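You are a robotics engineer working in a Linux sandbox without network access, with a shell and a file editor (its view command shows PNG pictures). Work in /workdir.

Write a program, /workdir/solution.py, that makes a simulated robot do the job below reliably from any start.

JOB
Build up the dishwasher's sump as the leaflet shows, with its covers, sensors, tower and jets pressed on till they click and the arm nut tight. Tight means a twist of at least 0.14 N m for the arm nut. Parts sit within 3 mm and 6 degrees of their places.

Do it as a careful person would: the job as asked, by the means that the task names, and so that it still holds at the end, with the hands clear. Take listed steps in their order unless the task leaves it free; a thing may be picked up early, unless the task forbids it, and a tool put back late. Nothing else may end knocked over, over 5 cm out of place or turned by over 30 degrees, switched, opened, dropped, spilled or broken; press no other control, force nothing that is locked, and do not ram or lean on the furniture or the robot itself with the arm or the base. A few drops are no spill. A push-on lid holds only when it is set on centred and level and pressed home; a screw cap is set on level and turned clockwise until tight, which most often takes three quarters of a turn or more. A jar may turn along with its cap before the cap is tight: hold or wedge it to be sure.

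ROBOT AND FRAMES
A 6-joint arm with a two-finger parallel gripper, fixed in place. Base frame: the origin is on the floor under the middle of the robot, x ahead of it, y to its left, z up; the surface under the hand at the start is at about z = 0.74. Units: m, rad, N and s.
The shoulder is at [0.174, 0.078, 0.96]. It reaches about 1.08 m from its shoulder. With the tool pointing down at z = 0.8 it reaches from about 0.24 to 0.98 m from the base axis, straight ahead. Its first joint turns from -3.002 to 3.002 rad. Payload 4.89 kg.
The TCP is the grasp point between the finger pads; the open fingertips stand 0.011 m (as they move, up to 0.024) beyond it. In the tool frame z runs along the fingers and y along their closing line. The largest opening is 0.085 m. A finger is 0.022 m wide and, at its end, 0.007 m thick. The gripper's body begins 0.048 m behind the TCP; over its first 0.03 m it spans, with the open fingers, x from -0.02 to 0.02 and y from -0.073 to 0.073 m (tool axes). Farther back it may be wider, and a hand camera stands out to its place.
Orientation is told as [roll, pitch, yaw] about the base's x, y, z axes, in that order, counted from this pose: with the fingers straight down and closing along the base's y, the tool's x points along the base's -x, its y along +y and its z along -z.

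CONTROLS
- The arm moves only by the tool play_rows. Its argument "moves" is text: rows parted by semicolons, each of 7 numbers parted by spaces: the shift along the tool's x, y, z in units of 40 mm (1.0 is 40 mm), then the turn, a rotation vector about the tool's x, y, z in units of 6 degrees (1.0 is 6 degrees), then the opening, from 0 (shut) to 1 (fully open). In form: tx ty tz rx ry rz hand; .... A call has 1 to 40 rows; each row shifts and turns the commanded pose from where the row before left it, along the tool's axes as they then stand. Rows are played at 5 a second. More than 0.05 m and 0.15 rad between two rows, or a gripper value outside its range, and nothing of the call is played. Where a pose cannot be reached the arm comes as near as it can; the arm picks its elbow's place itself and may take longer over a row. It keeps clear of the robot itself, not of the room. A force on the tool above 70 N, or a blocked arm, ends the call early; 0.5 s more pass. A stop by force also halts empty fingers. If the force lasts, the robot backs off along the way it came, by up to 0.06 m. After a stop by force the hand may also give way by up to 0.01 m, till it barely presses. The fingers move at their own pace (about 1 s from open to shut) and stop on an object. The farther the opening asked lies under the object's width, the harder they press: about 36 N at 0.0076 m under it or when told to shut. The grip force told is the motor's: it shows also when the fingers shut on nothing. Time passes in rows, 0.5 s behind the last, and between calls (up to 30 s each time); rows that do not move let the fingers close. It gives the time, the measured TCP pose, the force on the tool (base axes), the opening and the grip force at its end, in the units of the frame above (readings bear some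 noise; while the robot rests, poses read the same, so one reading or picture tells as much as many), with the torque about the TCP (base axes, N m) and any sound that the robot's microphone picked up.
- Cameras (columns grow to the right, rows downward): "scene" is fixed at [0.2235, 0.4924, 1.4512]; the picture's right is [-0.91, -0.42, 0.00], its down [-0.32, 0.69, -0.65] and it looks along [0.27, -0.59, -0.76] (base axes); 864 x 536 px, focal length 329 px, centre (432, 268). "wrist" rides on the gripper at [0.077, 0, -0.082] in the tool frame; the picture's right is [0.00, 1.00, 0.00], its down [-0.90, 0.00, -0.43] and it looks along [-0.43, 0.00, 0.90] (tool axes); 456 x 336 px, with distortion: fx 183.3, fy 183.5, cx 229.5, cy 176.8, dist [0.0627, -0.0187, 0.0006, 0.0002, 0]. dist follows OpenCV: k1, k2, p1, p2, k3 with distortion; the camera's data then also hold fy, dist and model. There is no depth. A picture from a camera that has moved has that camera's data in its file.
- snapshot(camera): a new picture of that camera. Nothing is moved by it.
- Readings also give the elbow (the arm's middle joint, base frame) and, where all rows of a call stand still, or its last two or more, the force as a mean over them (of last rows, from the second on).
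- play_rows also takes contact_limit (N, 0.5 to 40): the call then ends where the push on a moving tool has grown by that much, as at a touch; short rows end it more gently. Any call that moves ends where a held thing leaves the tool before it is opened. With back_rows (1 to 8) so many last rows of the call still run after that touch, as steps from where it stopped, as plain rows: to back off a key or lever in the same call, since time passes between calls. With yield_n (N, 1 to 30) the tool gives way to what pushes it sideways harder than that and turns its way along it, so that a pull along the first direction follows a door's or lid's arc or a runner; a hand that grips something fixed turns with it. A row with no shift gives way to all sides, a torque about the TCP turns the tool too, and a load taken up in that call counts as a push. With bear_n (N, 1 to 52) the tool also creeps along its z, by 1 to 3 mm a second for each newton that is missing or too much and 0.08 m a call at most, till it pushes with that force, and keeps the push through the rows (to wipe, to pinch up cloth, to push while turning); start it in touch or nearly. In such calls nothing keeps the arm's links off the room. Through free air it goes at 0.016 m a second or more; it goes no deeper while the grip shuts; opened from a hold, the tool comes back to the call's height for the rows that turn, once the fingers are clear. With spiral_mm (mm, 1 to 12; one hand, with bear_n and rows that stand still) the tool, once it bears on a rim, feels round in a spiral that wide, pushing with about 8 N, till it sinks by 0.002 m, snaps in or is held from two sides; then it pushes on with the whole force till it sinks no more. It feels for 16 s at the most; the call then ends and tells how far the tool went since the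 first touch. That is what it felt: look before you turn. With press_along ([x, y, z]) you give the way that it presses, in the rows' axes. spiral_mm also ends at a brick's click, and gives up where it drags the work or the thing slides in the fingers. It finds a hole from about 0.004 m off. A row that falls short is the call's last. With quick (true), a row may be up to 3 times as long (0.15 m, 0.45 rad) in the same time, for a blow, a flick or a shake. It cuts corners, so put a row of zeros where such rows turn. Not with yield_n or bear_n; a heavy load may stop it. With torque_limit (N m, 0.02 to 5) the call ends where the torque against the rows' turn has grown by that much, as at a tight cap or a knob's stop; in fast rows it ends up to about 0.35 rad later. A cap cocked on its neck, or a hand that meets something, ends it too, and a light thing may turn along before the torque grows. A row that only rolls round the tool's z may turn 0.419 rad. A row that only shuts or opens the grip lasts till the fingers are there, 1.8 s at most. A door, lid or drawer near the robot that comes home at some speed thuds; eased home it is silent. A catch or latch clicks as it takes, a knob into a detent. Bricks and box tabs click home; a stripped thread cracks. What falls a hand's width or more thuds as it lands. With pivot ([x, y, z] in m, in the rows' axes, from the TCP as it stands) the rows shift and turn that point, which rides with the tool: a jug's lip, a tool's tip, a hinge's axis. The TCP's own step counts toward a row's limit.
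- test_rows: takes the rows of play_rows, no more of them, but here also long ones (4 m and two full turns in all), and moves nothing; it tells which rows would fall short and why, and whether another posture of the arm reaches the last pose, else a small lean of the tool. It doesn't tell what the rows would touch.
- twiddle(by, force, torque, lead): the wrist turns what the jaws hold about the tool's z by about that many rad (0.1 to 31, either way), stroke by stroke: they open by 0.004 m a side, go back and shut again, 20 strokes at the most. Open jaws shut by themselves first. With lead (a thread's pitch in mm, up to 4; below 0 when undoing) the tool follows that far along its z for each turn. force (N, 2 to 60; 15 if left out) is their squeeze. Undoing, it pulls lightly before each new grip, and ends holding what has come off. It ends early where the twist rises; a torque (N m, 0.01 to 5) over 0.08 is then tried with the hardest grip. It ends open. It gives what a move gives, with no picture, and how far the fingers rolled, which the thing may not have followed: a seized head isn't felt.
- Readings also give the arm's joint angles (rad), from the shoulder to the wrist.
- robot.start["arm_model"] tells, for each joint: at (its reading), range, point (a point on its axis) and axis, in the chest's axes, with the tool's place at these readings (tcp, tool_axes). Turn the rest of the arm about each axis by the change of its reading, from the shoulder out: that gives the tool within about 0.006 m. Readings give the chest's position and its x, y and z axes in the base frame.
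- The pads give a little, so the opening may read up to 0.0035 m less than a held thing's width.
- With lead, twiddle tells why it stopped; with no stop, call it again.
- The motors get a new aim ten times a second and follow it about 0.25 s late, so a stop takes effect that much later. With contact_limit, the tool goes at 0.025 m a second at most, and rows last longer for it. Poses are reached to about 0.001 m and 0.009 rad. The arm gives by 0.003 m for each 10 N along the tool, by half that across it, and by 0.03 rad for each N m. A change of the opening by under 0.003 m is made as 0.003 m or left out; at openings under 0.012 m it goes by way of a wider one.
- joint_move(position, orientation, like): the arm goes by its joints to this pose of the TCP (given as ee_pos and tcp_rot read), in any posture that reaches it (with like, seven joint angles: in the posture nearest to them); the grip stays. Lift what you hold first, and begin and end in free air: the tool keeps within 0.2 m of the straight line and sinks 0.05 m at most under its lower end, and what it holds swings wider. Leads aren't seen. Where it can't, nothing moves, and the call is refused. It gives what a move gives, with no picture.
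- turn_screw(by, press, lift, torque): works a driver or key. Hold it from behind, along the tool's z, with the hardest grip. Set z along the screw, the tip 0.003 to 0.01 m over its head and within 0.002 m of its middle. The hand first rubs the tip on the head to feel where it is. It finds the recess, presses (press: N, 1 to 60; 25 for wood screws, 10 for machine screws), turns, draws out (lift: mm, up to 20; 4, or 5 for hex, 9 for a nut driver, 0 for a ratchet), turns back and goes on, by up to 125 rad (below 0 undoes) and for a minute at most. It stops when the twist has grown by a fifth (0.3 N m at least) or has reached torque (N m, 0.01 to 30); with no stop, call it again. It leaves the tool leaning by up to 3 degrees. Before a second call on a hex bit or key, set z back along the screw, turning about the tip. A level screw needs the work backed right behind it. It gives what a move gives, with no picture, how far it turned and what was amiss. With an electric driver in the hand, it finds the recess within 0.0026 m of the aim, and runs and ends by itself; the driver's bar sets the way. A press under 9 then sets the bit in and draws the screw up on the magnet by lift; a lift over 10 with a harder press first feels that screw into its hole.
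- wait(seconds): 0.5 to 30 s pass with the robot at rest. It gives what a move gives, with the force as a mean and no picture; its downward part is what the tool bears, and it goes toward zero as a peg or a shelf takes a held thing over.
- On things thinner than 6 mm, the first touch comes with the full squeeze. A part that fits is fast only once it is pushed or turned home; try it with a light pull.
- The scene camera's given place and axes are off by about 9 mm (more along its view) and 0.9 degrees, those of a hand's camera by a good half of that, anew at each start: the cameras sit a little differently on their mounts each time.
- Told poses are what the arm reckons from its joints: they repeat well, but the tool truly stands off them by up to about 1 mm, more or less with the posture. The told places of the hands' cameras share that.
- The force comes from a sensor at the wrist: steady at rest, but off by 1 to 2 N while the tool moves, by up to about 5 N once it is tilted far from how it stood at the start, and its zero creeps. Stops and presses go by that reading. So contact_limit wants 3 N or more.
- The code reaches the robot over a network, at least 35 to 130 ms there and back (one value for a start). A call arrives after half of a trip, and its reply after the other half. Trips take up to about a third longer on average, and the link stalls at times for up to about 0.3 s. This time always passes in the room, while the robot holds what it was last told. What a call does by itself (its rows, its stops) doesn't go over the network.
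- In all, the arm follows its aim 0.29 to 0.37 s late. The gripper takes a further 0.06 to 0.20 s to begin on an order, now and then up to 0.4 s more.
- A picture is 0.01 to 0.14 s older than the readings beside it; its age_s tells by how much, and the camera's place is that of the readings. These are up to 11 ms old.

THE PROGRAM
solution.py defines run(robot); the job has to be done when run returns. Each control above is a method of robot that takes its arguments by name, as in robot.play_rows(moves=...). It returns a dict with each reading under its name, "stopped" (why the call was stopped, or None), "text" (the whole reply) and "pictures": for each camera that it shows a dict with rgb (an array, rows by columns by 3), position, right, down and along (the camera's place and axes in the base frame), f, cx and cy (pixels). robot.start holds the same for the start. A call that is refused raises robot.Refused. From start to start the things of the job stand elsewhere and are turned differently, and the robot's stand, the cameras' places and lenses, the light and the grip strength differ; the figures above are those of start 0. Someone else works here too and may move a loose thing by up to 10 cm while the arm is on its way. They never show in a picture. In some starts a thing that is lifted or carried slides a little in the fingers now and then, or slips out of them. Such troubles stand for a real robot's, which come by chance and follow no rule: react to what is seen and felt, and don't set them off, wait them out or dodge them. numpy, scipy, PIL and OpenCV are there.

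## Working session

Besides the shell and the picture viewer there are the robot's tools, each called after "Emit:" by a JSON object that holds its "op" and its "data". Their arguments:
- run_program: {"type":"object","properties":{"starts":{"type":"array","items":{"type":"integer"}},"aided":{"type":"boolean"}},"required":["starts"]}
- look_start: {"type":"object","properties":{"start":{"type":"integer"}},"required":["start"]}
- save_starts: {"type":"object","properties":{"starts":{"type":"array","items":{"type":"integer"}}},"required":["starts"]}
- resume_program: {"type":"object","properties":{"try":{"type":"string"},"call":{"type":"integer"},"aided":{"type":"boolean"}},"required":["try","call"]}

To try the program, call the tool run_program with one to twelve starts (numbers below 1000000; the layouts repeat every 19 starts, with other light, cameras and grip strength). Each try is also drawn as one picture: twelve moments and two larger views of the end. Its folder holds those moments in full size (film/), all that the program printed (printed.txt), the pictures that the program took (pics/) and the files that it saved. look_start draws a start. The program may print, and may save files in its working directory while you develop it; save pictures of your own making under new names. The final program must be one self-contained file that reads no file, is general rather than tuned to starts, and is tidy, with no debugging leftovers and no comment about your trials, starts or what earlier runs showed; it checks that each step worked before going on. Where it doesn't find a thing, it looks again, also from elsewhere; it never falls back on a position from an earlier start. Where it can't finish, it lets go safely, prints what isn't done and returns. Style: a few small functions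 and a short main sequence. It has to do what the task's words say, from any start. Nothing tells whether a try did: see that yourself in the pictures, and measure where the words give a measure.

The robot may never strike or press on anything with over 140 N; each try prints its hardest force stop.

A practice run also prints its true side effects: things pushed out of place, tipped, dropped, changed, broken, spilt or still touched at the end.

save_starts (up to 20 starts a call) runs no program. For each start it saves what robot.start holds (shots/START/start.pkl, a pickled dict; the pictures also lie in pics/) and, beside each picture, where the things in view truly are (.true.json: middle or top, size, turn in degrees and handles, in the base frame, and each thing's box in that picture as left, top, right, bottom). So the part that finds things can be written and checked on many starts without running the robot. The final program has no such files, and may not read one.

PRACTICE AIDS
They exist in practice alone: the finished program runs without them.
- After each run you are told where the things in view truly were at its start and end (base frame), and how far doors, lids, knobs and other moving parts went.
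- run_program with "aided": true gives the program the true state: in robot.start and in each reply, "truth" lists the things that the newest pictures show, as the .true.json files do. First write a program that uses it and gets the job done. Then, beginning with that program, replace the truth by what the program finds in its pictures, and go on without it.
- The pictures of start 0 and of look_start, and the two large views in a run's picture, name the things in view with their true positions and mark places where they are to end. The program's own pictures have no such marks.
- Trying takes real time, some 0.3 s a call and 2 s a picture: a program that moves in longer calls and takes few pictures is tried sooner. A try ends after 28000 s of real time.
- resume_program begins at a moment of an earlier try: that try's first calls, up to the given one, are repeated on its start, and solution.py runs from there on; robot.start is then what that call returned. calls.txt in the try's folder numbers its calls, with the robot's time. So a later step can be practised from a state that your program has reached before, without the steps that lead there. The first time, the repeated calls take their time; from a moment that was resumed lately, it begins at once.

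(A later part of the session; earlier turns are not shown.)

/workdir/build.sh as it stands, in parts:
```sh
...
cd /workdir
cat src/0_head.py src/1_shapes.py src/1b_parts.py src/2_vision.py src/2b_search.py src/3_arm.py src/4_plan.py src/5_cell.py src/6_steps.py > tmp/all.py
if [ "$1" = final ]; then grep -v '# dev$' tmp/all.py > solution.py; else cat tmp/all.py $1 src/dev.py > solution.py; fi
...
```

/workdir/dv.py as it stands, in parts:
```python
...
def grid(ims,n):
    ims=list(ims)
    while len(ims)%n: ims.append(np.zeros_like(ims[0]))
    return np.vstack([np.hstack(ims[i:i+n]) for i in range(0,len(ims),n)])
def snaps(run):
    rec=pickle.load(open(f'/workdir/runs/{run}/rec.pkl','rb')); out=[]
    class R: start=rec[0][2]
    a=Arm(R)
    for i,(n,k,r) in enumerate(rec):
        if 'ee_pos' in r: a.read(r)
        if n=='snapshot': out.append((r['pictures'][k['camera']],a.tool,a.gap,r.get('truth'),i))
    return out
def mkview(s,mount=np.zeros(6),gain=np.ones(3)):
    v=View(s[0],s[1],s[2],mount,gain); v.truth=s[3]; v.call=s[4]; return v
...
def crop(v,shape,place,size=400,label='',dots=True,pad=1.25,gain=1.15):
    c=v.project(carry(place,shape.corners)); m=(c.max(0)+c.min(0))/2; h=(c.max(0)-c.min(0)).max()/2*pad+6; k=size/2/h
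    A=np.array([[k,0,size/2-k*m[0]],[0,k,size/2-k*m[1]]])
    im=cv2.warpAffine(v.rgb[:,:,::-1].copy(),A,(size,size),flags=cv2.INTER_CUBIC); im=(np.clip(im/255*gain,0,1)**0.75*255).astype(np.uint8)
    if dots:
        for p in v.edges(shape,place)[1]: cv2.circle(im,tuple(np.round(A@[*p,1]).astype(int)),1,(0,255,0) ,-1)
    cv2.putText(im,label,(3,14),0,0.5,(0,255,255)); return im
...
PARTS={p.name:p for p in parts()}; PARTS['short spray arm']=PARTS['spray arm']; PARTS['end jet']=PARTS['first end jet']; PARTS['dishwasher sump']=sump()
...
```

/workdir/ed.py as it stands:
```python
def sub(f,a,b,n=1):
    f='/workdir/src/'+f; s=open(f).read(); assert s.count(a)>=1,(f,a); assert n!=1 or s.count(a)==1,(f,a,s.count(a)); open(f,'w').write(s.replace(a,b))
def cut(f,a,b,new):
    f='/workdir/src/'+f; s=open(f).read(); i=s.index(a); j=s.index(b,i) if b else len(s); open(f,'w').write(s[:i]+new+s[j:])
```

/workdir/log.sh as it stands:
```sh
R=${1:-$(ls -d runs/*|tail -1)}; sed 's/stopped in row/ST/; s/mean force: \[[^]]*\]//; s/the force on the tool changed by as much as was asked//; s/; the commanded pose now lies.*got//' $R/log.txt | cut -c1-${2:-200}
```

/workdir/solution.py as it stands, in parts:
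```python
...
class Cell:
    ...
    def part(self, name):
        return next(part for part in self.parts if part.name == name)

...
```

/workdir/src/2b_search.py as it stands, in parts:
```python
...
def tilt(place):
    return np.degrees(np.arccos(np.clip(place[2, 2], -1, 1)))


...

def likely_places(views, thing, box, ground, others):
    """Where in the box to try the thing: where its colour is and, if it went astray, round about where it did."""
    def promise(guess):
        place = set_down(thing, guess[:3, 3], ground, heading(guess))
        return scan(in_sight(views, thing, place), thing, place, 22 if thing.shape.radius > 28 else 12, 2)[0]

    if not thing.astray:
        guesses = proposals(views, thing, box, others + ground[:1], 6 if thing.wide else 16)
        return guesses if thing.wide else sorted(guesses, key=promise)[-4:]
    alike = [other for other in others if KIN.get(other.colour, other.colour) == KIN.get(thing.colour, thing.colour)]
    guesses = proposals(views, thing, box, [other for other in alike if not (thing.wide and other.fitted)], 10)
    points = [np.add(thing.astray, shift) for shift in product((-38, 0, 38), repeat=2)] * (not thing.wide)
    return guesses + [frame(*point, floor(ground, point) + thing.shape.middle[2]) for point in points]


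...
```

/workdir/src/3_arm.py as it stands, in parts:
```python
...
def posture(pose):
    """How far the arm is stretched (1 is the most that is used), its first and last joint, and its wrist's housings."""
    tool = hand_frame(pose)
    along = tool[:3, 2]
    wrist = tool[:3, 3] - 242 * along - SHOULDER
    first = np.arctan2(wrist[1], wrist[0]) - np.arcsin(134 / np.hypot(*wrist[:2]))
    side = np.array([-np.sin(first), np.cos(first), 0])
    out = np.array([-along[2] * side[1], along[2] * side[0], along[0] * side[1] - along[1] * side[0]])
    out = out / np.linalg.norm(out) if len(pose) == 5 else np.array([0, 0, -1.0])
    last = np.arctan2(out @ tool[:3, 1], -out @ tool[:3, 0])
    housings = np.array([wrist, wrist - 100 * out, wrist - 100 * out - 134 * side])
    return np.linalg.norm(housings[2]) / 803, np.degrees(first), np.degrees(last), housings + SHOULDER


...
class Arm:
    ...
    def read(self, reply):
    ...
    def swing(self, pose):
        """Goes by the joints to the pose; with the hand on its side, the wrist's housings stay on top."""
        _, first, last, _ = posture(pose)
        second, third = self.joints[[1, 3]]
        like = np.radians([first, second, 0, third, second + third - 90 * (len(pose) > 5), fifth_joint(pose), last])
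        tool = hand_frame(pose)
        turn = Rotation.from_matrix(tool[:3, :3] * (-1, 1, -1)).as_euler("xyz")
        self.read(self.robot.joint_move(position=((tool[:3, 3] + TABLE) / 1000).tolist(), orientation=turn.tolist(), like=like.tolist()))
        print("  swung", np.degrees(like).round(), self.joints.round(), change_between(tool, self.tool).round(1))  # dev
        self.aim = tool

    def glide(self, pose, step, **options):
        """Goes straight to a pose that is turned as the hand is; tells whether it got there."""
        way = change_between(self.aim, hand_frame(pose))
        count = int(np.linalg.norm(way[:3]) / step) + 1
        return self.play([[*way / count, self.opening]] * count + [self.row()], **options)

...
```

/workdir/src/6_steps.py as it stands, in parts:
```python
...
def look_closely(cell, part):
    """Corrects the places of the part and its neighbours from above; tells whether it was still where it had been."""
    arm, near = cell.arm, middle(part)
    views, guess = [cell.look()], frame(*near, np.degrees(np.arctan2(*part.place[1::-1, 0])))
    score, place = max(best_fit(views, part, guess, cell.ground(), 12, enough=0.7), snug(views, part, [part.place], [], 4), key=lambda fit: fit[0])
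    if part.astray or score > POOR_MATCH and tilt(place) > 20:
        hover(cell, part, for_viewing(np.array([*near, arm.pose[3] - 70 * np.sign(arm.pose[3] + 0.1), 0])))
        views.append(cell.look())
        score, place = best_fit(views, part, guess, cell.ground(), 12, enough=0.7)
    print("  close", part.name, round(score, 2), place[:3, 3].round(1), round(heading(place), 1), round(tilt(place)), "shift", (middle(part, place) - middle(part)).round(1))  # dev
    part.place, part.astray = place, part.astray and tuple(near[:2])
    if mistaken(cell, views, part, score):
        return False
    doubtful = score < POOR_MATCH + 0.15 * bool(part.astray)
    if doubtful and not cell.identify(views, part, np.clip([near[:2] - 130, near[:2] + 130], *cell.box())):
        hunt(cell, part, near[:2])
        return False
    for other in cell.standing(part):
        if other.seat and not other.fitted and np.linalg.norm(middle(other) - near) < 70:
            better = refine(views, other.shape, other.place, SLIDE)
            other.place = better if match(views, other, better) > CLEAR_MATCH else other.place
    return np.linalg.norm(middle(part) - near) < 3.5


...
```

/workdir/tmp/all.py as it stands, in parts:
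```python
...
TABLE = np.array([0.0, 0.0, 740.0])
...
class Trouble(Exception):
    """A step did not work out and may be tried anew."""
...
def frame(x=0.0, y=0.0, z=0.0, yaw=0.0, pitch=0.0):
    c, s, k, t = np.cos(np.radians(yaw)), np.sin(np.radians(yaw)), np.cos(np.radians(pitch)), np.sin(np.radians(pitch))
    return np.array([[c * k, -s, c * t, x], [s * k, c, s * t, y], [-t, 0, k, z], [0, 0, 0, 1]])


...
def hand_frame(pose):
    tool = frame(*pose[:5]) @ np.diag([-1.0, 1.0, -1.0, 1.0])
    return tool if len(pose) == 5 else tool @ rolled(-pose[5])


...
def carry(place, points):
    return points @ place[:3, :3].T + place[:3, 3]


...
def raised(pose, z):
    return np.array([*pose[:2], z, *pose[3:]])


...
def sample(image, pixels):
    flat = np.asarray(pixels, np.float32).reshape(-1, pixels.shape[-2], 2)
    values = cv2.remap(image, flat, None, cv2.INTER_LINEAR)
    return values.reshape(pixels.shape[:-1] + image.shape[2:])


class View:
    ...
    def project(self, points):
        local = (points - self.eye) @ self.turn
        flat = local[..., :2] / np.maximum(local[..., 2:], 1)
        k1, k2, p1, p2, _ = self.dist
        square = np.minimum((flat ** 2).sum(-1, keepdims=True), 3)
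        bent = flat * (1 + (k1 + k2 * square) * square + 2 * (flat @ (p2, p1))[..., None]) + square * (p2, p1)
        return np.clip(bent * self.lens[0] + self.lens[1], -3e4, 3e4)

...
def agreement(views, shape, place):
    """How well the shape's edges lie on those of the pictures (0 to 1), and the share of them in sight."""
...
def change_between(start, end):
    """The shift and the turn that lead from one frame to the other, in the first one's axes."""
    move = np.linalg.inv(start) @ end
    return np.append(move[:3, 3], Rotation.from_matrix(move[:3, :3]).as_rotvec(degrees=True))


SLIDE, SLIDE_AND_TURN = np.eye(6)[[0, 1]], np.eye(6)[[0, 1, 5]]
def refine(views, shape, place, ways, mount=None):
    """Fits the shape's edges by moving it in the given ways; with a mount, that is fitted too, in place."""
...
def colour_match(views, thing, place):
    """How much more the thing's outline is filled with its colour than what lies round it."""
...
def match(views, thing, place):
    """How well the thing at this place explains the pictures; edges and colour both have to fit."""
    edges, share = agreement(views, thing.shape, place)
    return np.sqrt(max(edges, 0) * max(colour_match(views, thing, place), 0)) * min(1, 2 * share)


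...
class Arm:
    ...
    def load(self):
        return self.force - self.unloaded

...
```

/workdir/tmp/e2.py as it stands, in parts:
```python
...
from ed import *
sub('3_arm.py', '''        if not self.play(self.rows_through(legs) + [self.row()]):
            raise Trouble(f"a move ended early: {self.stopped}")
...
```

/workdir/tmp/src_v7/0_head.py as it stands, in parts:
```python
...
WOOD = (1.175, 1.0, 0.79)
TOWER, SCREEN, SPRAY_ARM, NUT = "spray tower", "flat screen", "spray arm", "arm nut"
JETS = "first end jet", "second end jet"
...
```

```bash
cd /workdir; ./log.sh runs/031_start111 200 | cut -c1-170
```

```text
  X joints [  30.6   13.8    0.    98.9   22.7 -101.4   90. ] [618.5 430.6 381.4]
   #1 t770 w10 join n1 {'position': [0.666, 0.448, 1.12], 'orientation': [0.0, 0.0, 0.0], 'like': [0.45784155411465755, 0.24100000000000002, 0.0, 1.7260000000000002, 1.96
  swung [ 26.  14.   0.  99. 113.  90.  26.] [26. 37.  0. 44. 81. 90. 26.] [-0.1  0.2 -0.3  0.   0.   0. ]
X same ok [26. 37.  0. 44. 81. 90. 26.]
   #2 t774 w20 join n1 {'position': [0.6191, 0.4313, 1.12], 'orientation': [-1.5707963267948966, 2.220446049250313e-16, 1.909913800457395], 'like': [0.5330204473631093, 0
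  swung [  31.   37.    0.   44.   -9. -101.   90.] [  30.   14.    0.   99.   23. -101.   90.] [ 0.2  0.1 -0.1  0.1 -0.2  0. ]
X   back ok [  30.   14.    0.   99.   23. -101.   90.]
   #3 t776 w22 play n2  p(618.8 431.2 381.0) y110 l0 F[2.0, -2.0, 2.2] T0.560 g41.1/0 
   #4 t780 w32 join n1 {'position': [0.666, 0.448, 1.12], 'orientation': [0.0, 0.0, 0.0], 'like': [0.45784155411465755, 0.24100000000000002, 0.0, 1.728, 1.969, 1.57079632
  swung [ 26.  14.   0.  99. 113.  90.  26.] [26. 37.  0. 44. 81. 90. 26.] [-0.6 -0.2  0.4  0.1  0.2  0.1]
X again ok [26. 37.  0. 44. 81. 90. 26.]
   #5 t785 w42 join n1 {'position': [0.6191, 0.4313, 1.12], 'orientation': [-1.5707963267948966, 2.220446049250313e-16, 1.909913800457395], 'like': [0.5330204473631093, 0
  swung [  31.   37.    0.   44.   -9. -101.   90.] [  30.   14.    0.   99.   23. -101.   90.] [ 0.7 -0.4  0.2  0.1 -0.1  0. ]
X   back ok [  30.   14.    0.   99.   23. -101.   90.]
   #6 t786 w45 play n2  p(619.6 431.1 381.5) y110 l0 F[2.5, -2.5, 2.0] T0.660 g41.1/0 
   #7 t790 w55 join n1 {'position': [0.666, 0.448, 1.08], 'orientation': [0.0, 0.0, 0.0], 'like': [0.45784155411465755, 0.24100000000000002, 0.0, 1.728, 1.969, 1.57079632
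  swung [ 26.  14.   0.  99. 113.  90.  26.] [26. 36.  0. 51. 87. 90. 26.] [-0.3 -0.5  0.   0.1 -0.1  0.1]
X lower ok [26. 36.  0. 51. 87. 90. 26.]
   #8 t795 w65 join n1 {'position': [0.6191, 0.4313, 1.12], 'orientation': [-1.5707963267948966, 2.220446049250313e-16, 1.909913800457395], 'like': [0.5330204473631093, 0
  swung [  31.   36.    0.   51.   -3. -101.   90.] [  30.   14.    0.   99.   23. -101.   90.] [ 0.2  0.1 -0.2  0.2  0.1  0.1]
X   back ok [  30.   14.    0.   99.   23. -101.   90.]
   #9 t796 w67 play n2  p(619.1 431.5 381.1) y109 l0 F[2.1, -2.1, 2.4] T0.590 g41.1/0 
   #10 t801 w75 join n1 {'position': [0.666, 0.448, 1.16], 'orientation': [0.0, 0.0, 0.0], 'like': [0.45784155411465755, 0.24100000000000002, 0.0, 1.73, 1.971, 1.57079632
  swung [ 26.  14.   0.  99. 113.  90.  26.] [26. 39.  0. 35. 74. 90. 26.] [ 0.1  0.1 -0.3  0.1 -0.1 -0.1]
X higher ok [26. 39.  0. 35. 74. 90. 26.]
   #11 t806 w84 join n1 {'position': [0.6191, 0.4313, 1.12], 'orientation': [-1.5707963267948966, 2.220446049250313e-16, 1.909913800457395], 'like': [0.5330204473631093, 
  swung [  31.   39.    0.   35.  -16. -101.   90.] [  31.   14.    0.   99.   23. -101.   90.] [-0.2 -0.3 -0.   0.3  0.1 -0.1]
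X   back ok [  31.   14.    0.   99.   23. -101.   90.]
   #12 t807 w87 play n2  p(619.1 431.5 381.1) y109 l0 F[2.1, -1.8, 1.6] T0.540 g41.1/0 
   #13 t811 w95 join n1 {'position': [0.596, 0.403, 1.12], 'orientation': [0.0, 0.0, 0.0], 'like': [0.4435189248647021, 0.24300000000000002, 0.0, 1.73, 1.973, 1.570796326
  swung [ 25.  14.   0.  99. 113.  90.  25.] [25. 23.  0. 65. 88. 90. 26.] [-0.4  0.   0.3  0.1  0.2  0.2]
X nearer ok [25. 23.  0. 65. 88. 90. 26.]
   #14 t816 w103 join n1 {'position': [0.6191, 0.4313, 1.12], 'orientation': [-1.5707963267948966, 2.220446049250313e-16, 1.909913800457395], 'like': [0.5330204473631093,
  swung [  31.   23.    0.   65.   -2. -101.   90.] [  30.   14.    0.   99.   23. -101.   90.] [-0.  -0.2  0.   0.1 -0.1 -0.2]
X   back ok [  30.   14.    0.   99.   23. -101.   90.]
   #15 t817 w106 play n2  p(619.1 431.3 381.4) y109 l0 F[2.1, -1.9, 2.0] T0.550 g41.1/0 
   #16 t822 w114 join n1 {'position': [0.526, 0.358, 1.12], 'orientation': [0.0, 0.0, 0.0], 'like': [0.4250181455812725, 0.24100000000000002, 0.0, 1.7260000000000002, 1.9
  swung [ 24.  14.   0.  99. 113.  90.  24.] [24. 11.  0. 81. 92. 90. 24.] [-0.8 -0.3 -0.3  0.  -0.2  0.1]
X nearer2 ok [24. 11.  0. 81. 92. 90. 24.]
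   #17 t826 w123 join n1 {'position': [0.6191, 0.4313, 1.12], 'orientation': [-1.5707963267948966, 2.220446049250313e-16, 1.909913800457395], 'like': [0.5330204473631093,
  swung [  31.   11.    0.   81.    2. -101.   90.] [  30.   14.    0.   99.   23. -101.   90.] [ 0.3  0.   0.1  0.1  0.1 -0. ]
X   back ok [  30.   14.    0.   99.   23. -101.   90.]
   #18 t828 w125 play n2  p(619.1 431.3 381.0) y109 l0 F[2.6, -2.1, 2.2] T0.600 g41.1/0 
   #19 t832 w134 join n1 {'position': [0.666, 0.448, 1.12], 'orientation': [0.0, 0.0, 1.0471975511965976], 'like': [0.45784155411465755, 0.24100000000000002, 0.0, 1.728, 
  swung [ 26.  14.   0.  99. 113.  90. -34.] [ 26.  37.   0.  44.  81.  90. -34.] [ 0.5 -0.2 -0.1  0.  -0.1  0.1]
X yaw+60 ok [ 26.  37.   0.  44.  81.  90. -34.]
   #20 t837 w143 join n1 {'position': [0.6191, 0.4313, 1.12], 'orientation': [-1.5707963267948966, 2.220446049250313e-16, 1.909913800457395], 'like': [0.5330204473631093,
  swung [  31.   37.    0.   44.   -9. -101.   90.] [  30.   14.    0.   99.   23. -101.   90.] [ 0.2 -0.3 -0.1  0.2  0.1  0.2]
X   back ok [  30.   14.    0.   99.   23. -101.   90.]
   #21 t838 w145 play n2  p(618.8 431.1 381.2) y109 l-0 F[2.4, -1.7, 2.4] T0.540 g41.1/0 
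   #22 t843 w153 join n1 {'position': [0.666, 0.448, 1.12], 'orientation': [0.0, 0.0, -1.0471975511965976], 'like': [0.45784155411465755, 0.24100000000000002, 0.0, 1.73, 
  swung [ 26.  14.   0.  99. 113.  90.  86.] [26. 37.  0. 44. 81. 90. 86.] [-0.4 -0.  -0.3  0.2  0.   0.2]
X yaw-60 ok [26. 37.  0. 44. 81. 90. 86.]
   #23 t847 w162 join n1 {'position': [0.6191, 0.4313, 1.12], 'orientation': [-1.5707963267948966, 2.220446049250313e-16, 1.909913800457395], 'like': [0.5330204473631093,
  swung [  31.   37.    0.   44.   -9. -101.   90.] [  30.   14.    0.   99.   23. -101.   90.] [ 0.1  0.3  0.4  0.2 -0.1 -0.2]
X   back ok [  30.   14.    0.   99.   23. -101.   90.]
   #24 t848 w164 play n2  p(619.5 431.8 381.0) y109 l0 F[2.4, -2.4, 1.9] T0.630 g41.1/0 
   #25 t853 w173 join n1 {'position': [0.616, 0.518, 1.12], 'orientation': [0.0, 0.0, 0.0], 'like': [0.5727671145626557, 0.24300000000000002, 0.0, 1.728, 1.971, 1.5707963
  swung [ 33.  14.   0.  99. 113.  90.  33.] [33. 38.  0. 42. 80. 90. 33.] [-0.7  0.1 -0.4 -0.1  0.   0. ]
X left ok [33. 38.  0. 42. 80. 90. 33.]
   #26 t858 w182 join n1 {'position': [0.6191, 0.4313, 1.12], 'orientation': [-1.5707963267948966, 2.220446049250313e-16, 1.909913800457395], 'like': [0.5330204473631093,
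  swung [  31.   38.    0.   42.  -10. -101.   90.] [  31.   14.    0.   99.   23. -101.   90.] [-0.  -0.6 -0.3  0.1 -0.1  0.1]
X   back ok [  31.   14.    0.   99.   23. -101.   90.]
   #27 t859 w184 play n2  p(618.5 431.6 381.3) y109 l-0 F[2.3, -1.8, 1.7] T0.540 g41.1/0 
   #28 t864 w192 join n1 {'position': [0.716, 0.378, 1.12], 'orientation': [0.0, 0.0, 0.0], 'like': [0.34482487376184634, 0.24100000000000002, 0.0, 1.728, 1.969, 1.570796
  swung [ 20.  14.   0.  99. 113.  90.  20.] [20. 37.  0. 43. 81. 90. 20.] [-0.4  0.4 -0.3 -0.1 -0.   0.3]
X right ok [20. 37.  0. 43. 81. 90. 20.]
   #29 t868 w201 join n1 {'position': [0.6191, 0.4313, 1.12], 'orientation': [-1.5707963267948966, 2.220446049250313e-16, 1.909913800457395], 'like': [0.5330204473631093,
  swung [  31.   37.    0.   43.  -10. -101.   90.] [  30.   14.    0.   99.   23. -101.   90.] [-0.1 -0.2 -0.2  0.  -0.1  0. ]
X   back ok [  30.   14.    0.   99.   23. -101.   90.]
   #30 t869 w203 play n2  p(618.4 431.4 381.2) y109 l0 F[2.8, -2.1, 2.1] T0.630 g41.1/0 
```

```bash
cd /workdir; cat > tmp/e.py <<'E'
from ed import *
cut('3_arm.py','        tool = hand_frame(pose)\n        turn = Rotation','    def glide(','''        for drop in range(0, 45, 5):
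            tool = hand_frame(raised(pose, pose[2] - drop))
            position, turn = (tool[:3, 3] + TABLE) / 1000, Rotation.from_matrix(tool[:3, :3] * (-1, 1, -1)).as_euler("xyz")
            with suppress(self.robot.Refused):
                self.read(self.robot.joint_move(position=position.tolist(), orientation=turn.tolist(), like=like.tolist()))
                print("  swung", drop, self.joints.round(), change_between(tool, self.tool).round(1))  # dev
                self.aim = tool
                return
        raise Trouble("the arm finds no way to turn the hand over")

''')
sub('3_arm.py','"""Goes by the joints to the pose; with the hand on its side, the wrist\'s housings stay on top."""','"""Goes by the joints to the pose, or just under it; with the hand on its side, the wrist\'s housings stay on top."""')
E
cat ed.py; python tmp/e.py; sed -n '/def swing/,/def row(/p' src/3_arm.py; ./log.sh runs/030_start110 200 | sed -n '/#10[5-9] /,/#135 /p' | cut -c1-200;  ./log.sh runs/030_start105 260 | sed -n '/#10[3-9] /,/#235 /p' | grep -v "^   #.*play" | grep -v snapshot | cut -c1-260
```

```text
def sub(f,a,b,n=1):
    f='/workdir/src/'+f; s=open(f).read(); assert s.count(a)>=1,(f,a); assert n!=1 or s.count(a)==1,(f,a,s.count(a)); open(f,'w').write(s.replace(a,b))
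def cut(f,a,b,new):
    f='/workdir/src/'+f; s=open(f).read(); i=s.index(a); j=s.index(b,i) if b else len(s); open(f,'w').write(s[:i]+new+s[j:])
    def swing(self, pose):
        """Goes by the joints to the pose, or just under it; with the hand on its side, the wrist's housings stay on top."""
        _, first, last, _ = posture(pose)
        second, third = self.joints[[1, 3]]
        like = np.radians([first, second, 0, third, second + third - 90 * (len(pose) > 5), fifth_joint(pose), last])
        for drop in range(0, 45, 5):
            tool = hand_frame(raised(pose, pose[2] - drop))
            position, turn = (tool[:3, 3] + TABLE) / 1000, Rotation.from_matrix(tool[:3, :3] * (-1, 1, -1)).as_euler("xyz")
            with suppress(self.robot.Refused):
                self.read(self.robot.joint_move(position=position.tolist(), orientation=turn.tolist(), like=like.tolist()))
                print("  swung", drop, self.joints.round(), change_between(tool, self.tool).round(1))  # dev
                self.aim = tool
                return
        raise Trouble("the arm finds no way to turn the hand over")

    def glide(self, pose, step, **options):
        """Goes straight to a pose that is turned as the hand is; tells whether it got there."""
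        way = change_between(self.aim, hand_frame(pose))
        count = int(np.linalg.norm(way[:3]) / step) + 1
        return self.play([[*way / count, self.opening]] * count + [self.row()], **options)

    def row(self, shift=(0, 0, 0), roll=0.0):
   #105 t199 w821 play n3  p(701.1 190.3 59.8) y1 l-0 F[-2.7, -1.0, 18.8] T0.000 g31.8/40 heard: snap
   #106 t200 w830 play n3  p(701.1 190.3 59.7) y1 l-0 F[2.1, 0.2, 3.4] T-0.020 g31.8/40 
   #107 t202 w837 play n1  p(701.0 190.3 59.7) y1 l-0 F[-0.1, -0.3, -0.4] T0.000 g38.9/0 
   #108 t203 w841 play n4  p(700.3 190.2 86.9) y1 l-0 F[-0.1, -0.4, -0.9] T-0.010 g38.9/0 
   #109 t208 w852 play n17  p(696.5 -212.3 49.2) y35 l0 F[-0.1, -0.2, 0.1] T-0.010 g85.1/0 
   #110 snapshot
   #111 t211 w862 play n13  p(696.8 -212.2 48.9) y-35 l0 F[-0.1, -0.5, -0.4] T-0.020 g85.1/0 
   #112 snapshot
  close heat probe 0.49 [ 719.8 -213.8    7. ] 176.3 90 shift [ 5.5 -0.6  0. ]
   #113 t215 w872 play n13  p(702.5 -212.0 49.1) y35 l0 F[0.0, -0.2, -0.2] T-0.020 g85.1/0 
   #114 snapshot
   #115 t219 w881 play n13  p(702.8 -212.5 49.3) y-35 l-0 F[0.3, -0.1, -0.4] T-0.020 g85.1/0 
   #116 snapshot
  close heat probe 0.51 [ 681.3 -211.8    7. ] -2.4 90 shift [-5.3  0.2  0. ]
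   #117 t222 w890 play n13  p(697.8 -212.6 49.1) y35 l-0 F[-0.2, 0.1, -0.2] T-0.010 g85.1/0 
   #118 snapshot
   #119 t226 w900 play n13  p(697.7 -212.6 48.8) y-35 l-0 F[0.1, -0.1, -0.3] T-0.020 g85.1/0 
   #120 snapshot
  close heat probe 0.49 [ 719.5 -213.7    7. ] 176.5 90 shift [ 5.  -0.1  0. ]
   #121 t230 w909 play n13  p(702.8 -212.5 48.4) y35 l-0 F[0.3, -0.3, 0.0] T0.000 g85.1/0 
   #122 snapshot
   #123 t234 w918 play n13  p(702.9 -212.7 48.8) y-35 l0 F[0.1, -0.4, -0.2] T-0.020 g85.1/0 
   #124 snapshot
  close heat probe 0.48 [ 681.9 -212.2    7. ] -1.6 90 shift [-4.4  0.   0. ]
   #125 t238 w928 play n13  p(698.0 -213.1 48.8) y35 l-0 F[0.0, -0.1, -0.2] T-0.010 g85.1/0 
   #126 snapshot
   #127 t241 w938 play n13  p(698.7 -213.0 48.9) y-35 l-0 F[-0.2, -0.5, 0.1] T0.000 g85.1/0 
   #128 snapshot
  close heat probe 0.53 [ 681.7 -212.     7. ] -2.5 90 shift [-0.3 -0.1  0. ]
   #129 t247 w955 play n12  p(714.4 -212.9 54.2) y-2 l50 F[0.8, 2.6, 0.4] T0.390 g85.1/0 
  grip heat probe [ 714.4 -213.5   24.2   -2.5   50. ] 27 True [578. 348.  55.   1. -40.] [ 7.8  0.  36.2] 0
   #130 t249 w959 play n1  p(714.4 -212.9 54.1) y-2 l50 F[0.9, 2.7, 0.5] T0.390 g27.4/0 
   #131 t252 w965 play n9 {'contact_limit': 6} p(714.3 -213.4 24.1) y-2 l50 F[1.0, 2.4, 0.5] T0.350 g27.4/0 
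   #132 t253 w969 play n1  p(714.4 -213.4 24.1) y-3 l50 F[1.1, 2.2, 0.3] T0.330 g14.4/40 
   #133 t258 w984 play n19  p(579.1 348.9 104.7) y1 l0 F[0.1, -1.0, -0.8] T0.010 g14.4/40 
   #134 snapshot
  hold heat probe 0.08 0.16 -1 0
  sump 0.54 [ 0.4 -0.5] 0.04
   #135 t261 w994 play n8  p(578.6 347.1 104.6) y1 l-40 F[0.0, -2.1, -1.8] T0.140 g14.4/40 
  close heat probe 0.53 [ 640.2 -115.7    7. ] -136.1 90 shift [-0.3 -0.5  0. ]
  grip heat probe [ 614.4 -140.5   22.4 -136.1   60. ] 27 True [ 609.  401.   58. -135.  -30.] [ 4.6  0.  38.7] 0
heat probe: it slipped out of the fingers
  identify heat probe [(0.52, [620.0, 347.0, 27.0], 90), (0.52, [620.0, 347.0, 27.0], 90), (0.52, [620.0, 347.0, 27.0], 90), (0.52, [620.0, 347.0, 27.0], 90), (0.48, [620.0, 344.0, 27.0], 90), (0.48, [620.0, 344.0, 27.0], 90)]
  close heat probe 0.5 [620.  345.7  28.3] -175.3 91 shift [-0.6  0.2  1.1]
  grip heat probe [621.  345.8  47.7   4.8   0. ] 22 False [488. 350.  26.   0.   1.] [ 1.   0.  19.4] 90
  close heat probe 0.58 [485.3 350.2   8.2] -179.7 91 shift [-1.4  0.4  1.1]
  grip heat probe [454.2 350.   25.9   0.3 -45. ] 27 False [488. 350.  31.  -0.  46.] [-9.5 -0.  34.5] 0
  close heat probe 0.72 [469.  349.9   0. ] -0.0 0 shift [-1.1  0.2  0. ]
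  grip heat probe [469.  349.9  38.1 -60.    0. ] 27 True [598. 390.  60. -60.   0.] [-0.   0.  38.1] 0
heat probe: it slipped out of the fingers
  identify heat probe [(0.55, [503.0, 370.0, 7.0], 90), (0.55, [503.0, 370.0, 7.0], 90), (0.55, [503.0, 370.0, 7.0], 90)]
  close heat probe 0.6 [502.4 371.    8.3] -176.5 90 shift [-0.5  0.2  1.2]
  grip heat probe [474.5 369.3  25.    3.5 -45. ] 27 False [487. 350.  28.  -0.  45.] [-8.   0.  31.6] 0
  close heat probe 0.72 [469.4 350.1   0. ] -0.0 0 shift [-0.7  0.4  0. ]
  grip heat probe [469.4 350.1  38.1 -60.    0. ] 27 True [598. 390.  60. -60.   0.] [ 0.  -0.  38.1] 0
  hold heat probe 0.21 0.2 -1 0
  sump 0.52 [ 0.3 -0.6] -0.15
  lowered heat probe (0, 0) 5 4.3
  lowered heat probe (0, 0) 8 4.3
  lowered heat probe (0, 0) 12 2.9
  close soil sensor 0.65 [ 780.4 -168.8    0. ] -0.0 0 shift [ 0.3 -0.3  0. ]
  grip soil sensor [ 780.4 -168.8   37.9  -60.     0. ] 36 True [598. 324.  59. -60.   0.] [ 0.   0.  37.9] 0
soil sensor: it slipped out of the fingers
  identify soil sensor [(0.7, [599.0, 325.0, 20.0], 0), (0.7, [599.0, 325.0, 20.0], 0), (0.7, [599.0, 325.0, 20.0], 0), (0.7, [599.0, 325.0, 20.0], 0), (0.7, [599.0, 325.0, 20.0], 0), (0.51, [599.0, 323.0, 28.0], 16), (0.4, [592.0, 327.0, 52.0], 130)]
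  close soil sensor 0.69 [598.5 325.3  22.9] 1.7 0 shift [-1.   0.3  2.9]
  grip soil sensor [598.5 325.3  60.8  60.    0. ] 36 True [598. 324.  59.  60.   0.] [ 0.  -0.  37.9] 0
  hold soil sensor 0.39 0.39 0 0
  sump 0.6 [-0.2  0.6] 0.15
  lowered soil sensor (0, 0) 5 1.9
  seated soil sensor 0.49 [-0.2  0.7 -0. ] 0
  pushed soil sensor -0.2 True
  close diverter gear 0.59 [818.5 -67.8   4. ] -0.0 0 shift [ 0.4 -0.3  0. ]
  grip diverter gear [818.5 -67.8  30.1  60.    0. ] 32 True [670. 330.  46.  60.   0.] [-0.   0.  26.1] 0
```

```bash
cd /workdir; cat > tmp/v110.py <<'E'
from dv import *
S=snaps('030_start110'); st=pickle.load(open('runs/030_start110/states.pkl','rb'))
P=PARTS['heat probe']; ims=[]
good=frame(681.7,-212,7,-2.5,90); bad=frame(719.8,-213.8,7,176.3,90)
for s in S:
    if s[4] in (110,112,114,116):
        v=mkview(s,st[s[4]]['mount'],st[s[4]]['gain'])
        for pl in (good,bad):
            p=refine([v],P.shape,pl,SLIDE_AND_TURN)
            ims.append(crop(v,P.shape,p,400,'%d e%.2f c%.2f'%(s[4],agreement([v],P.shape,p)[0],colour_match([v],P,p)),pad=1.6))
cv2.imwrite('tmp/a.png',grid(ims,4))
E
python tmp/v110.py; grep -h "close heat probe" runs/0{21,25,27,30}_*/log.txt | awk '{print $4}' | sort -n | tr '\n' ' '
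```

```text
0.4 0.42 0.44 0.44 0.46 0.46 0.46 0.48 0.48 0.48 0.48 0.48 0.49 0.49 0.49 0.49 0.49 0.49 0.5 0.5 0.5 0.5 0.5 0.5 0.51 0.51 0.51 0.51 0.51 0.51 0.51 0.51 0.52 0.52 0.52 0.52 0.53 0.53 0.53 0.53 0.53 0.53 0.53 0.53 0.53 0.54 0.54 0.54 0.54 0.55 0.55 0.55 0.56 0.56 0.56 0.57 0.57 0.57 0.58 0.58 0.59 0.6 0.6 0.66 0.68 0.69 0.71 0.71 0.72 0.72 0.72 0.72 
```

View /workdir/tmp/a.png

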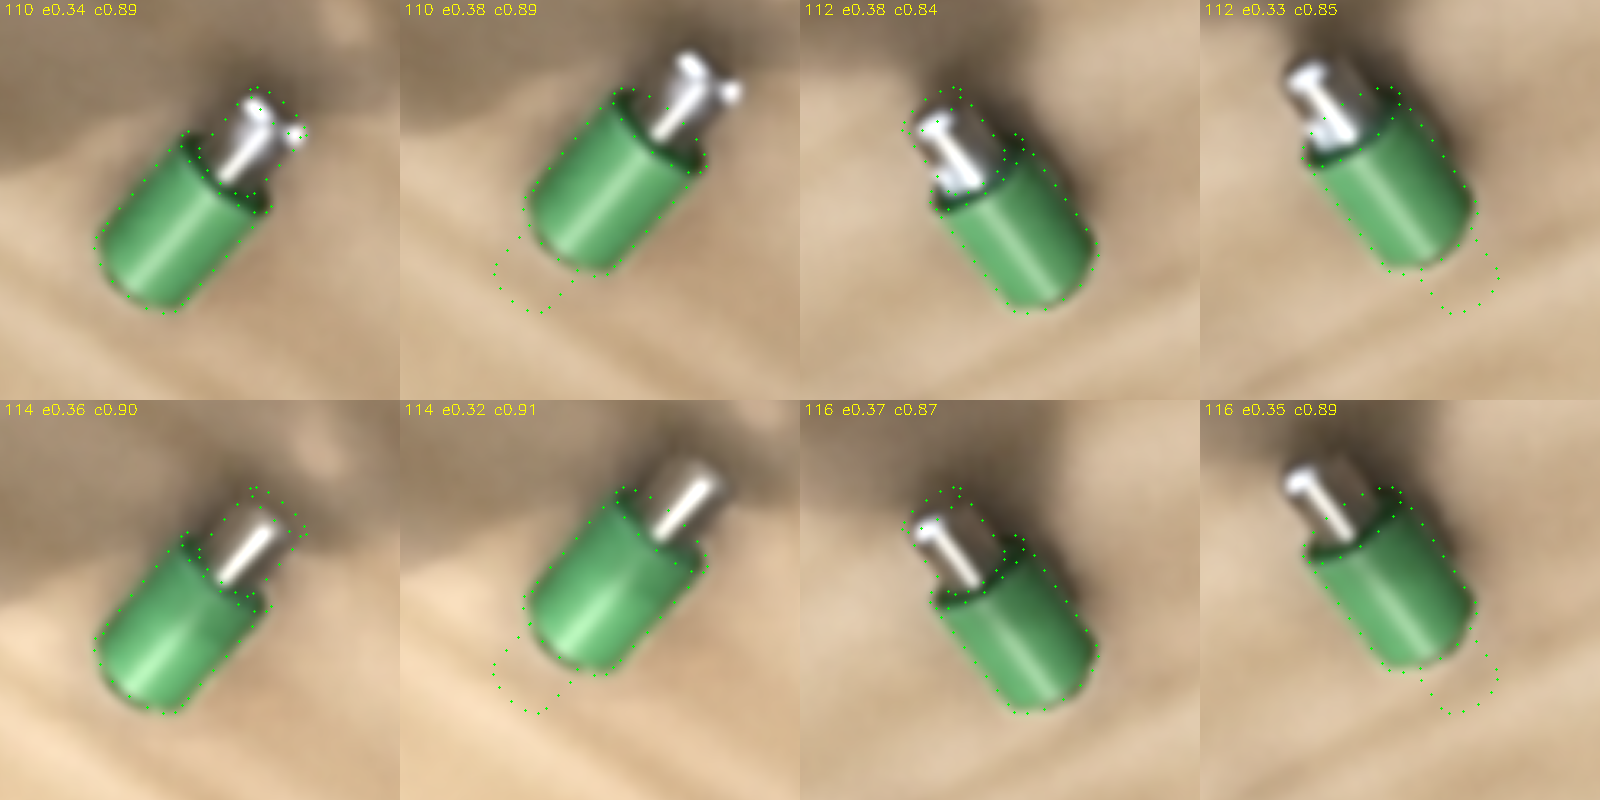

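```bash
cd /workdir; cat > tmp/pr1.py <<'E'
from dv import *
import os,re,gc
out=[]
for d in sorted(glob.glob('runs/0[123]*_start*')):
    run=d[5:]
    if int(run[:3])<17 or not os.path.exists(d+'/states.pkl') or not os.path.exists(d+'/rec.pkl'): continue
    log=open(d+'/log.txt').read()
    ms=list(re.finditer(r'#(\d+) snapshot\n.*\n   #(\d+) snapshot\n  close heat probe (\S+) \[(.*?)\] (\S+) (\d+)',log))
    ms=[m for m in ms if 80<int(m.group(6))<100]
    if not ms: continue
    S={s[4]:s for s in snaps(run)}; st=pickle.load(open(d+'/states.pkl','rb'))
    for m in ms:
        a,b=int(m.group(1)),int(m.group(2)); pl=frame(*np.array(m.group(4).split(),float),float(m.group(5)),int(m.group(6)))
        out.append(dict(run=run,s=[S[a],S[b]],mount=st[a]['mount'],gain=st[a]['gain'],place=pl,score=float(m.group(3))))
    del S; gc.collect()
pickle.dump(out,open('tmp/probes.pkl','wb')); print(len(out))
E
python tmp/pr1.py; cat > tmp/pr2.py <<'E'
from dv import *
P=PARTS['heat probe']; ims=[]
tip=np.array([(x,y,z) for x in (-3,0,3) for y in (-3,-1.5,0,1.5,3) for z in (1,2.5,4,5.5)],float)
def glint(V,p): return [float(np.ptp(sample(v.rgb,v.project(carry(p,tip))).mean(-1))/np.median(v.small)) for v in V]
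for h in pickle.load(open('tmp/probes.pkl','rb')):
    V=[mkview(s,h['mount'],h['gain']) for s in h['s']]; a=refine(V,P.shape,h['place'],SLIDE_AND_TURN); b=refine(V,P.shape,a@frame(z=38,pitch=180),SLIDE_AND_TURN)
    t=[t for s in h['s'] for t in s[3] or [] if t['name']=='heat probe']
    e=[round(float(np.linalg.norm(carry(p,np.array([0,0,14.]))-(np.array(t[0]['centre'])*1000-TABLE)))) for p in (a,b)] if t else ''
    print(h['run'],'%.2f %.2f'%(match(V,P,a),match(V,P,b)),np.round(glint(V,a),2),np.round(glint(V,b),2),e)
E
python tmp/pr2.py
```

```text
63
021_start39 0.52 0.44 [0.77 1.36] [0.76 0.4 ] [2, 10]
021_start41 0.44 0.37 [1.12 1.52] [0.38 0.63] [1, 11]
021_start41 0.57 0.53 [1.51 1.65] [0.47 0.91] [2, 10]
021_start42 0.63 0.53 [1.83 1.52] [0.48 0.97] [1, 9]
021_start45 0.55 0.47 [1.11 0.99] [0.72 0.93] [2, 9]
021_start45 0.59 0.50 [1.67 1.28] [0.48 0.78] [2, 11]
021_start47 0.58 0.50 [1.09 1.37] [0.73 1.05] [1, 10]
021_start49 0.49 0.38 [0.41 1.55] [0.36 0.23] [1, 10]
021_start49 0.63 0.56 [0.81 1.51] [0.61 0.26] [2, 11]
021_start52 0.53 0.43 [1.2  1.57] [0.93 0.37] [1, 10]
021_start53 0.55 0.54 [1.1  1.68] [0.36 0.7 ] [1, 11]
021_start54 0.54 0.48 [0.68 1.66] [0.6  0.38] [1, 10]
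021_start55 0.57 0.50 [0.9  1.76] [0.77 1.36] [1, 10]
021_start56 0.59 0.51 [0.76 1.2 ] [0.48 0.97] [1, 9]
025_start57 0.56 0.48 [1.55 1.14] [0.3  0.64] [2, 11]
025_start58 0.56 0.46 [0.76 1.46] [0.82 0.59] [0, 10]
025_start59 0.57 0.53 [1.28 1.37] [0.55 0.3 ] [0, 10]
025_start61 0.60 0.52 [1.43 1.11] [0.55 0.92] [1, 9]
025_start62 0.57 0.49 [1.82 1.81] [0.63 1.27] [0, 10]
025_start63 0.53 0.46 [1.06 1.34] [0.52 0.3 ] [1, 11]
025_start64 0.52 0.43 [0.89 1.34] [0.84 1.01] [2, 10]
025_start64 0.59 0.54 [1.67 1.4 ] [0.59 0.89] [1, 9]
025_start65 0.50 0.46 [1.14 2.03] [0.64 0.31] [1, 11]
025_start67 0.58 0.48 [1.13 2.01] [0.5  0.31] [1, 9]
025_start69 0.56 0.48 [1.1  1.64] [0.57 0.45] [2, 10]
025_start70 0.58 0.46 [0.99 1.73] [0.26 0.67] [0, 11]
027_start60 0.46 0.40 [0.95 1.24] [0.45 0.66] [1, 11]
027_start60 0.55 0.50 [1.16 1.3 ] [0.35 0.64] [1, 10]
027_start81 0.60 0.52 [1.83 1.46] [0.4  1.02] [0, 10]
027_start82 0.54 0.47 [1.04 1.01] [0.8  0.22] [2, 12]
027_start82 0.48 0.45 [1.1  1.21] [0.52 0.21] [2, 12]
027_start83 0.57 0.45 [0.71 1.08] [0.81 0.93] [1, 9]
027_start83 0.63 0.54 [1.71 1.2 ] [0.41 0.84] [2, 11]
027_start84 0.55 0.50 [1.28 1.89] [0.59 0.35] [1, 11]
027_start85 0.60 0.50 [1.53 1.37] [0.41 0.73] [1, 10]
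027_start86 0.58 0.47 [1.04 1.39] [0.48 0.27] [1, 9]
027_start87 0.52 0.43 [0.65 1.45] [0.3 0.2] [1, 9]
027_start87 0.61 0.53 [1.21 1.94] [0.43 0.26] [0, 9]
027_start88 0.56 0.49 [0.73 1.61] [0.62 0.44] [1, 9]
027_start89 0.57 0.47 [0.92 1.48] [0.39 0.82] [1, 11]
027_start90 0.53 0.47 [1.85 1.42] [0.81 0.4 ] [1, 11]
027_start91 0.50 0.48 [1.62 1.7 ] [0.36 0.71] [2, 12]
030_start100 0.59 0.54 [1.45 1.48] [0.64 1.21] 
030_start101 0.52 0.48 [1.01 1.15] [0.51 0.26] 
030_start102 0.57 0.45 [0.78 1.11] [0.76 1.01] 
030_start102 0.65 0.57 [1.15 1.15] [0.57 0.86] 
030_start103 0.54 0.51 [1.46 1.64] [0.46 0.43] 
030_start104 0.57 0.53 [1.17 1.67] [0.66 1.09] 
030_start105 0.57 0.49 [0.94 1.51] [0.56 0.26] 
030_start105 0.57 0.47 [1.9  1.75] [0.38 0.97] 
030_start105 0.64 0.55 [1.42 1.34] [0.34 0.8 ] 
030_start105 0.66 0.50 [1.44 1.35] [0.38 0.76] 
030_start106 0.54 0.46 [0.66 1.95] [0.35 0.31] 
030_start106 0.64 0.54 [1.01 2.1 ] [0.66 0.22] 
030_start107 0.52 0.43 [0.69 1.62] [0.78 0.65] 
030_start108 0.57 0.47 [0.92 1.78] [0.34 1.06] 
030_start109 0.52 0.41 [0.7  1.51] [0.96 0.34] 
030_start110 0.53 0.52 [0.46 0.73] [1.49 1.76] 
030_start110 0.55 0.54 [1.29 1.62] [0.5  0.72] 
030_start110 0.52 0.52 [0.54 0.76] [1.2  1.76] 
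030_start110 0.52 0.51 [1.54 1.88] [0.44 0.73] 
030_start110 0.57 0.56 [1.26 1.39] [0.47 0.67] 
030_start111 0.54 0.45 [0.85 1.95] [0.77 0.38] 
```

```bash
cd /workdir; cat > tmp/e.py <<'E'
from ed import *
sub('0_head.py','TOWER, SCREEN, SPRAY_ARM, NUT = "spray tower",','PROBE, TOWER, SCREEN, SPRAY_ARM, NUT = "heat probe", "spray tower",')
sub('2b_search.py','''def likely_places(''','''def right_way_round(views, probe, place):
    """The lying probe's place or its reverse, whichever fits better; its steel tip has a faint outline, but it glints."""
    tip = np.array(list(product((-3, 0, 3), np.arange(-3, 4, 1.5), np.arange(1, 6, 1.5))))
    reverse = refine(views, probe.shape, place @ frame(z=probe.bare + probe.shape.height, pitch=180), SLIDE_AND_TURN)

    def glint(view, way):
        return np.ptp(sample(view.rgb, view.project(carry(way, tip))).mean(-1)) / np.median(view.small)

    return max(place, reverse, key=lambda way: match(views, probe, way) + 0.05 * sum(glint(view, way) for view in views))


def likely_places(''')
sub('6_steps.py','''    print("  close", part.name''','''    if part.name == PROBE and 70 < tilt(place) < 110:
        place = right_way_round(views, part, place)
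    print("  close", part.name''')
sub('3_arm.py','"""Goes by the joints to the pose, or just under it; with the hand on its side, the wrist\'s housings stay on top."""','"""Goes by the joints to the pose, or just under it. With the hand on its side, the wrist\'s housings stay on top."""')
E
python tmp/e.py; cat > tmp/pr3.py <<'E'
from dv import *
P=PARTS['heat probe']; n=0; bad=0
for h in pickle.load(open('tmp/probes.pkl','rb')):
    V=[mkview(s,h['mount'],h['gain']) for s in h['s']]; a=h['place']; b=refine(V,P.shape,a@frame(z=38,pitch=180),SLIDE_AND_TURN)
    r=[right_way_round(V,P,p) for p in (a,b)]; n+=1
    if np.linalg.norm(r[0][:3,3]-a[:3,3])>3 or np.linalg.norm(r[0][:3,3]-r[1][:3,3])>3: print(h['run'],r[0][:3,3].round(1),r[1][:3,3].round(1),tilt(r[0]))
print(n)
E
python tmp/pr3.py; cat build.sh; ./build.sh final; awk 'length>130' solution.py | wc -l; awk 'length>120' solution.py | wc -l; python -m pyflakes solution.py; grep -n "#" solution.py | grep -v "^.*# ----" | head -40
```

```text
030_start110 [ 681.9 -211.7    7. ] [ 681.9 -211.7    7. ] 90.00000000000001
030_start110 [ 681.5 -211.7    7. ] [ 681.5 -211.7    7. ] 90.00000000000001
63
#!/bin/sh
cd /workdir
cat src/0_head.py src/1_shapes.py src/1b_parts.py src/2_vision.py src/2b_search.py src/3_arm.py src/4_plan.py src/5_cell.py src/6_steps.py > tmp/all.py
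if [ "$1" = final ]; then grep -v '# dev$' tmp/all.py > solution.py; else cat tmp/all.py $1 src/dev.py > solution.py; fi
python -m py_compile solution.py && wc -l solution.py
1724 solution.py
11
54
19:GIVE = 0.12, 0.4  # mm that the hand is told to go on into a contact for each N, sideways and downwards
20:FAST, SLOW = 42.0, 12.0  # mm a row
26:ASIDE = 15  # the least cost of a grip that only leads to a spot on the table
207:    seat: tuple = None      # where its foot belongs, in the sump's axes
208:    entry: float = 0.0      # the height at which its foot meets what guides it there
209:    band: tuple = None      # the fingers take it between these heights, over this width, this far off its middle
210:    period: int = 0         # it looks the same after this turn; 0 if it is round
211:    skews: tuple = None     # the hand's turns against it that give a grip; None for any
213:    bare: float = 0.0       # below this height it doesn't have its colour
214:    propped: float = 0.0    # it may lie this high on a rack
215:    spare: tuple = ()       # further bands of a wide part, good only for setting it aside
217:    grip: object = None     # how it is held while it is carried
218:    astray: tuple = ()      # where it fell or was pushed; from then on it may lie in any way
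219:    bias: tuple = (0, 0)    # it is set this far beside its stud, once it has tipped off to the other side
295:# Bounds on warmth and on magenta, as shares of the brightness, and on the brightness against the picture's.
902:    pose: np.ndarray        # of the hand as it shuts
903:    width: float            # of the part between the fingers
904:    opening: float          # on the way down
905:    hold: np.ndarray        # the part's place in the tool frame
906:    goal: np.ndarray        # where the part is carried to
907:    home: bool              # whether that is its seat
908:    sag: float = 0.0        # how far the part has slid down in the fingers
1056:        self.skew = 0.0  # of the spray arm against the sump
python3.13: No module named pyflakes
```

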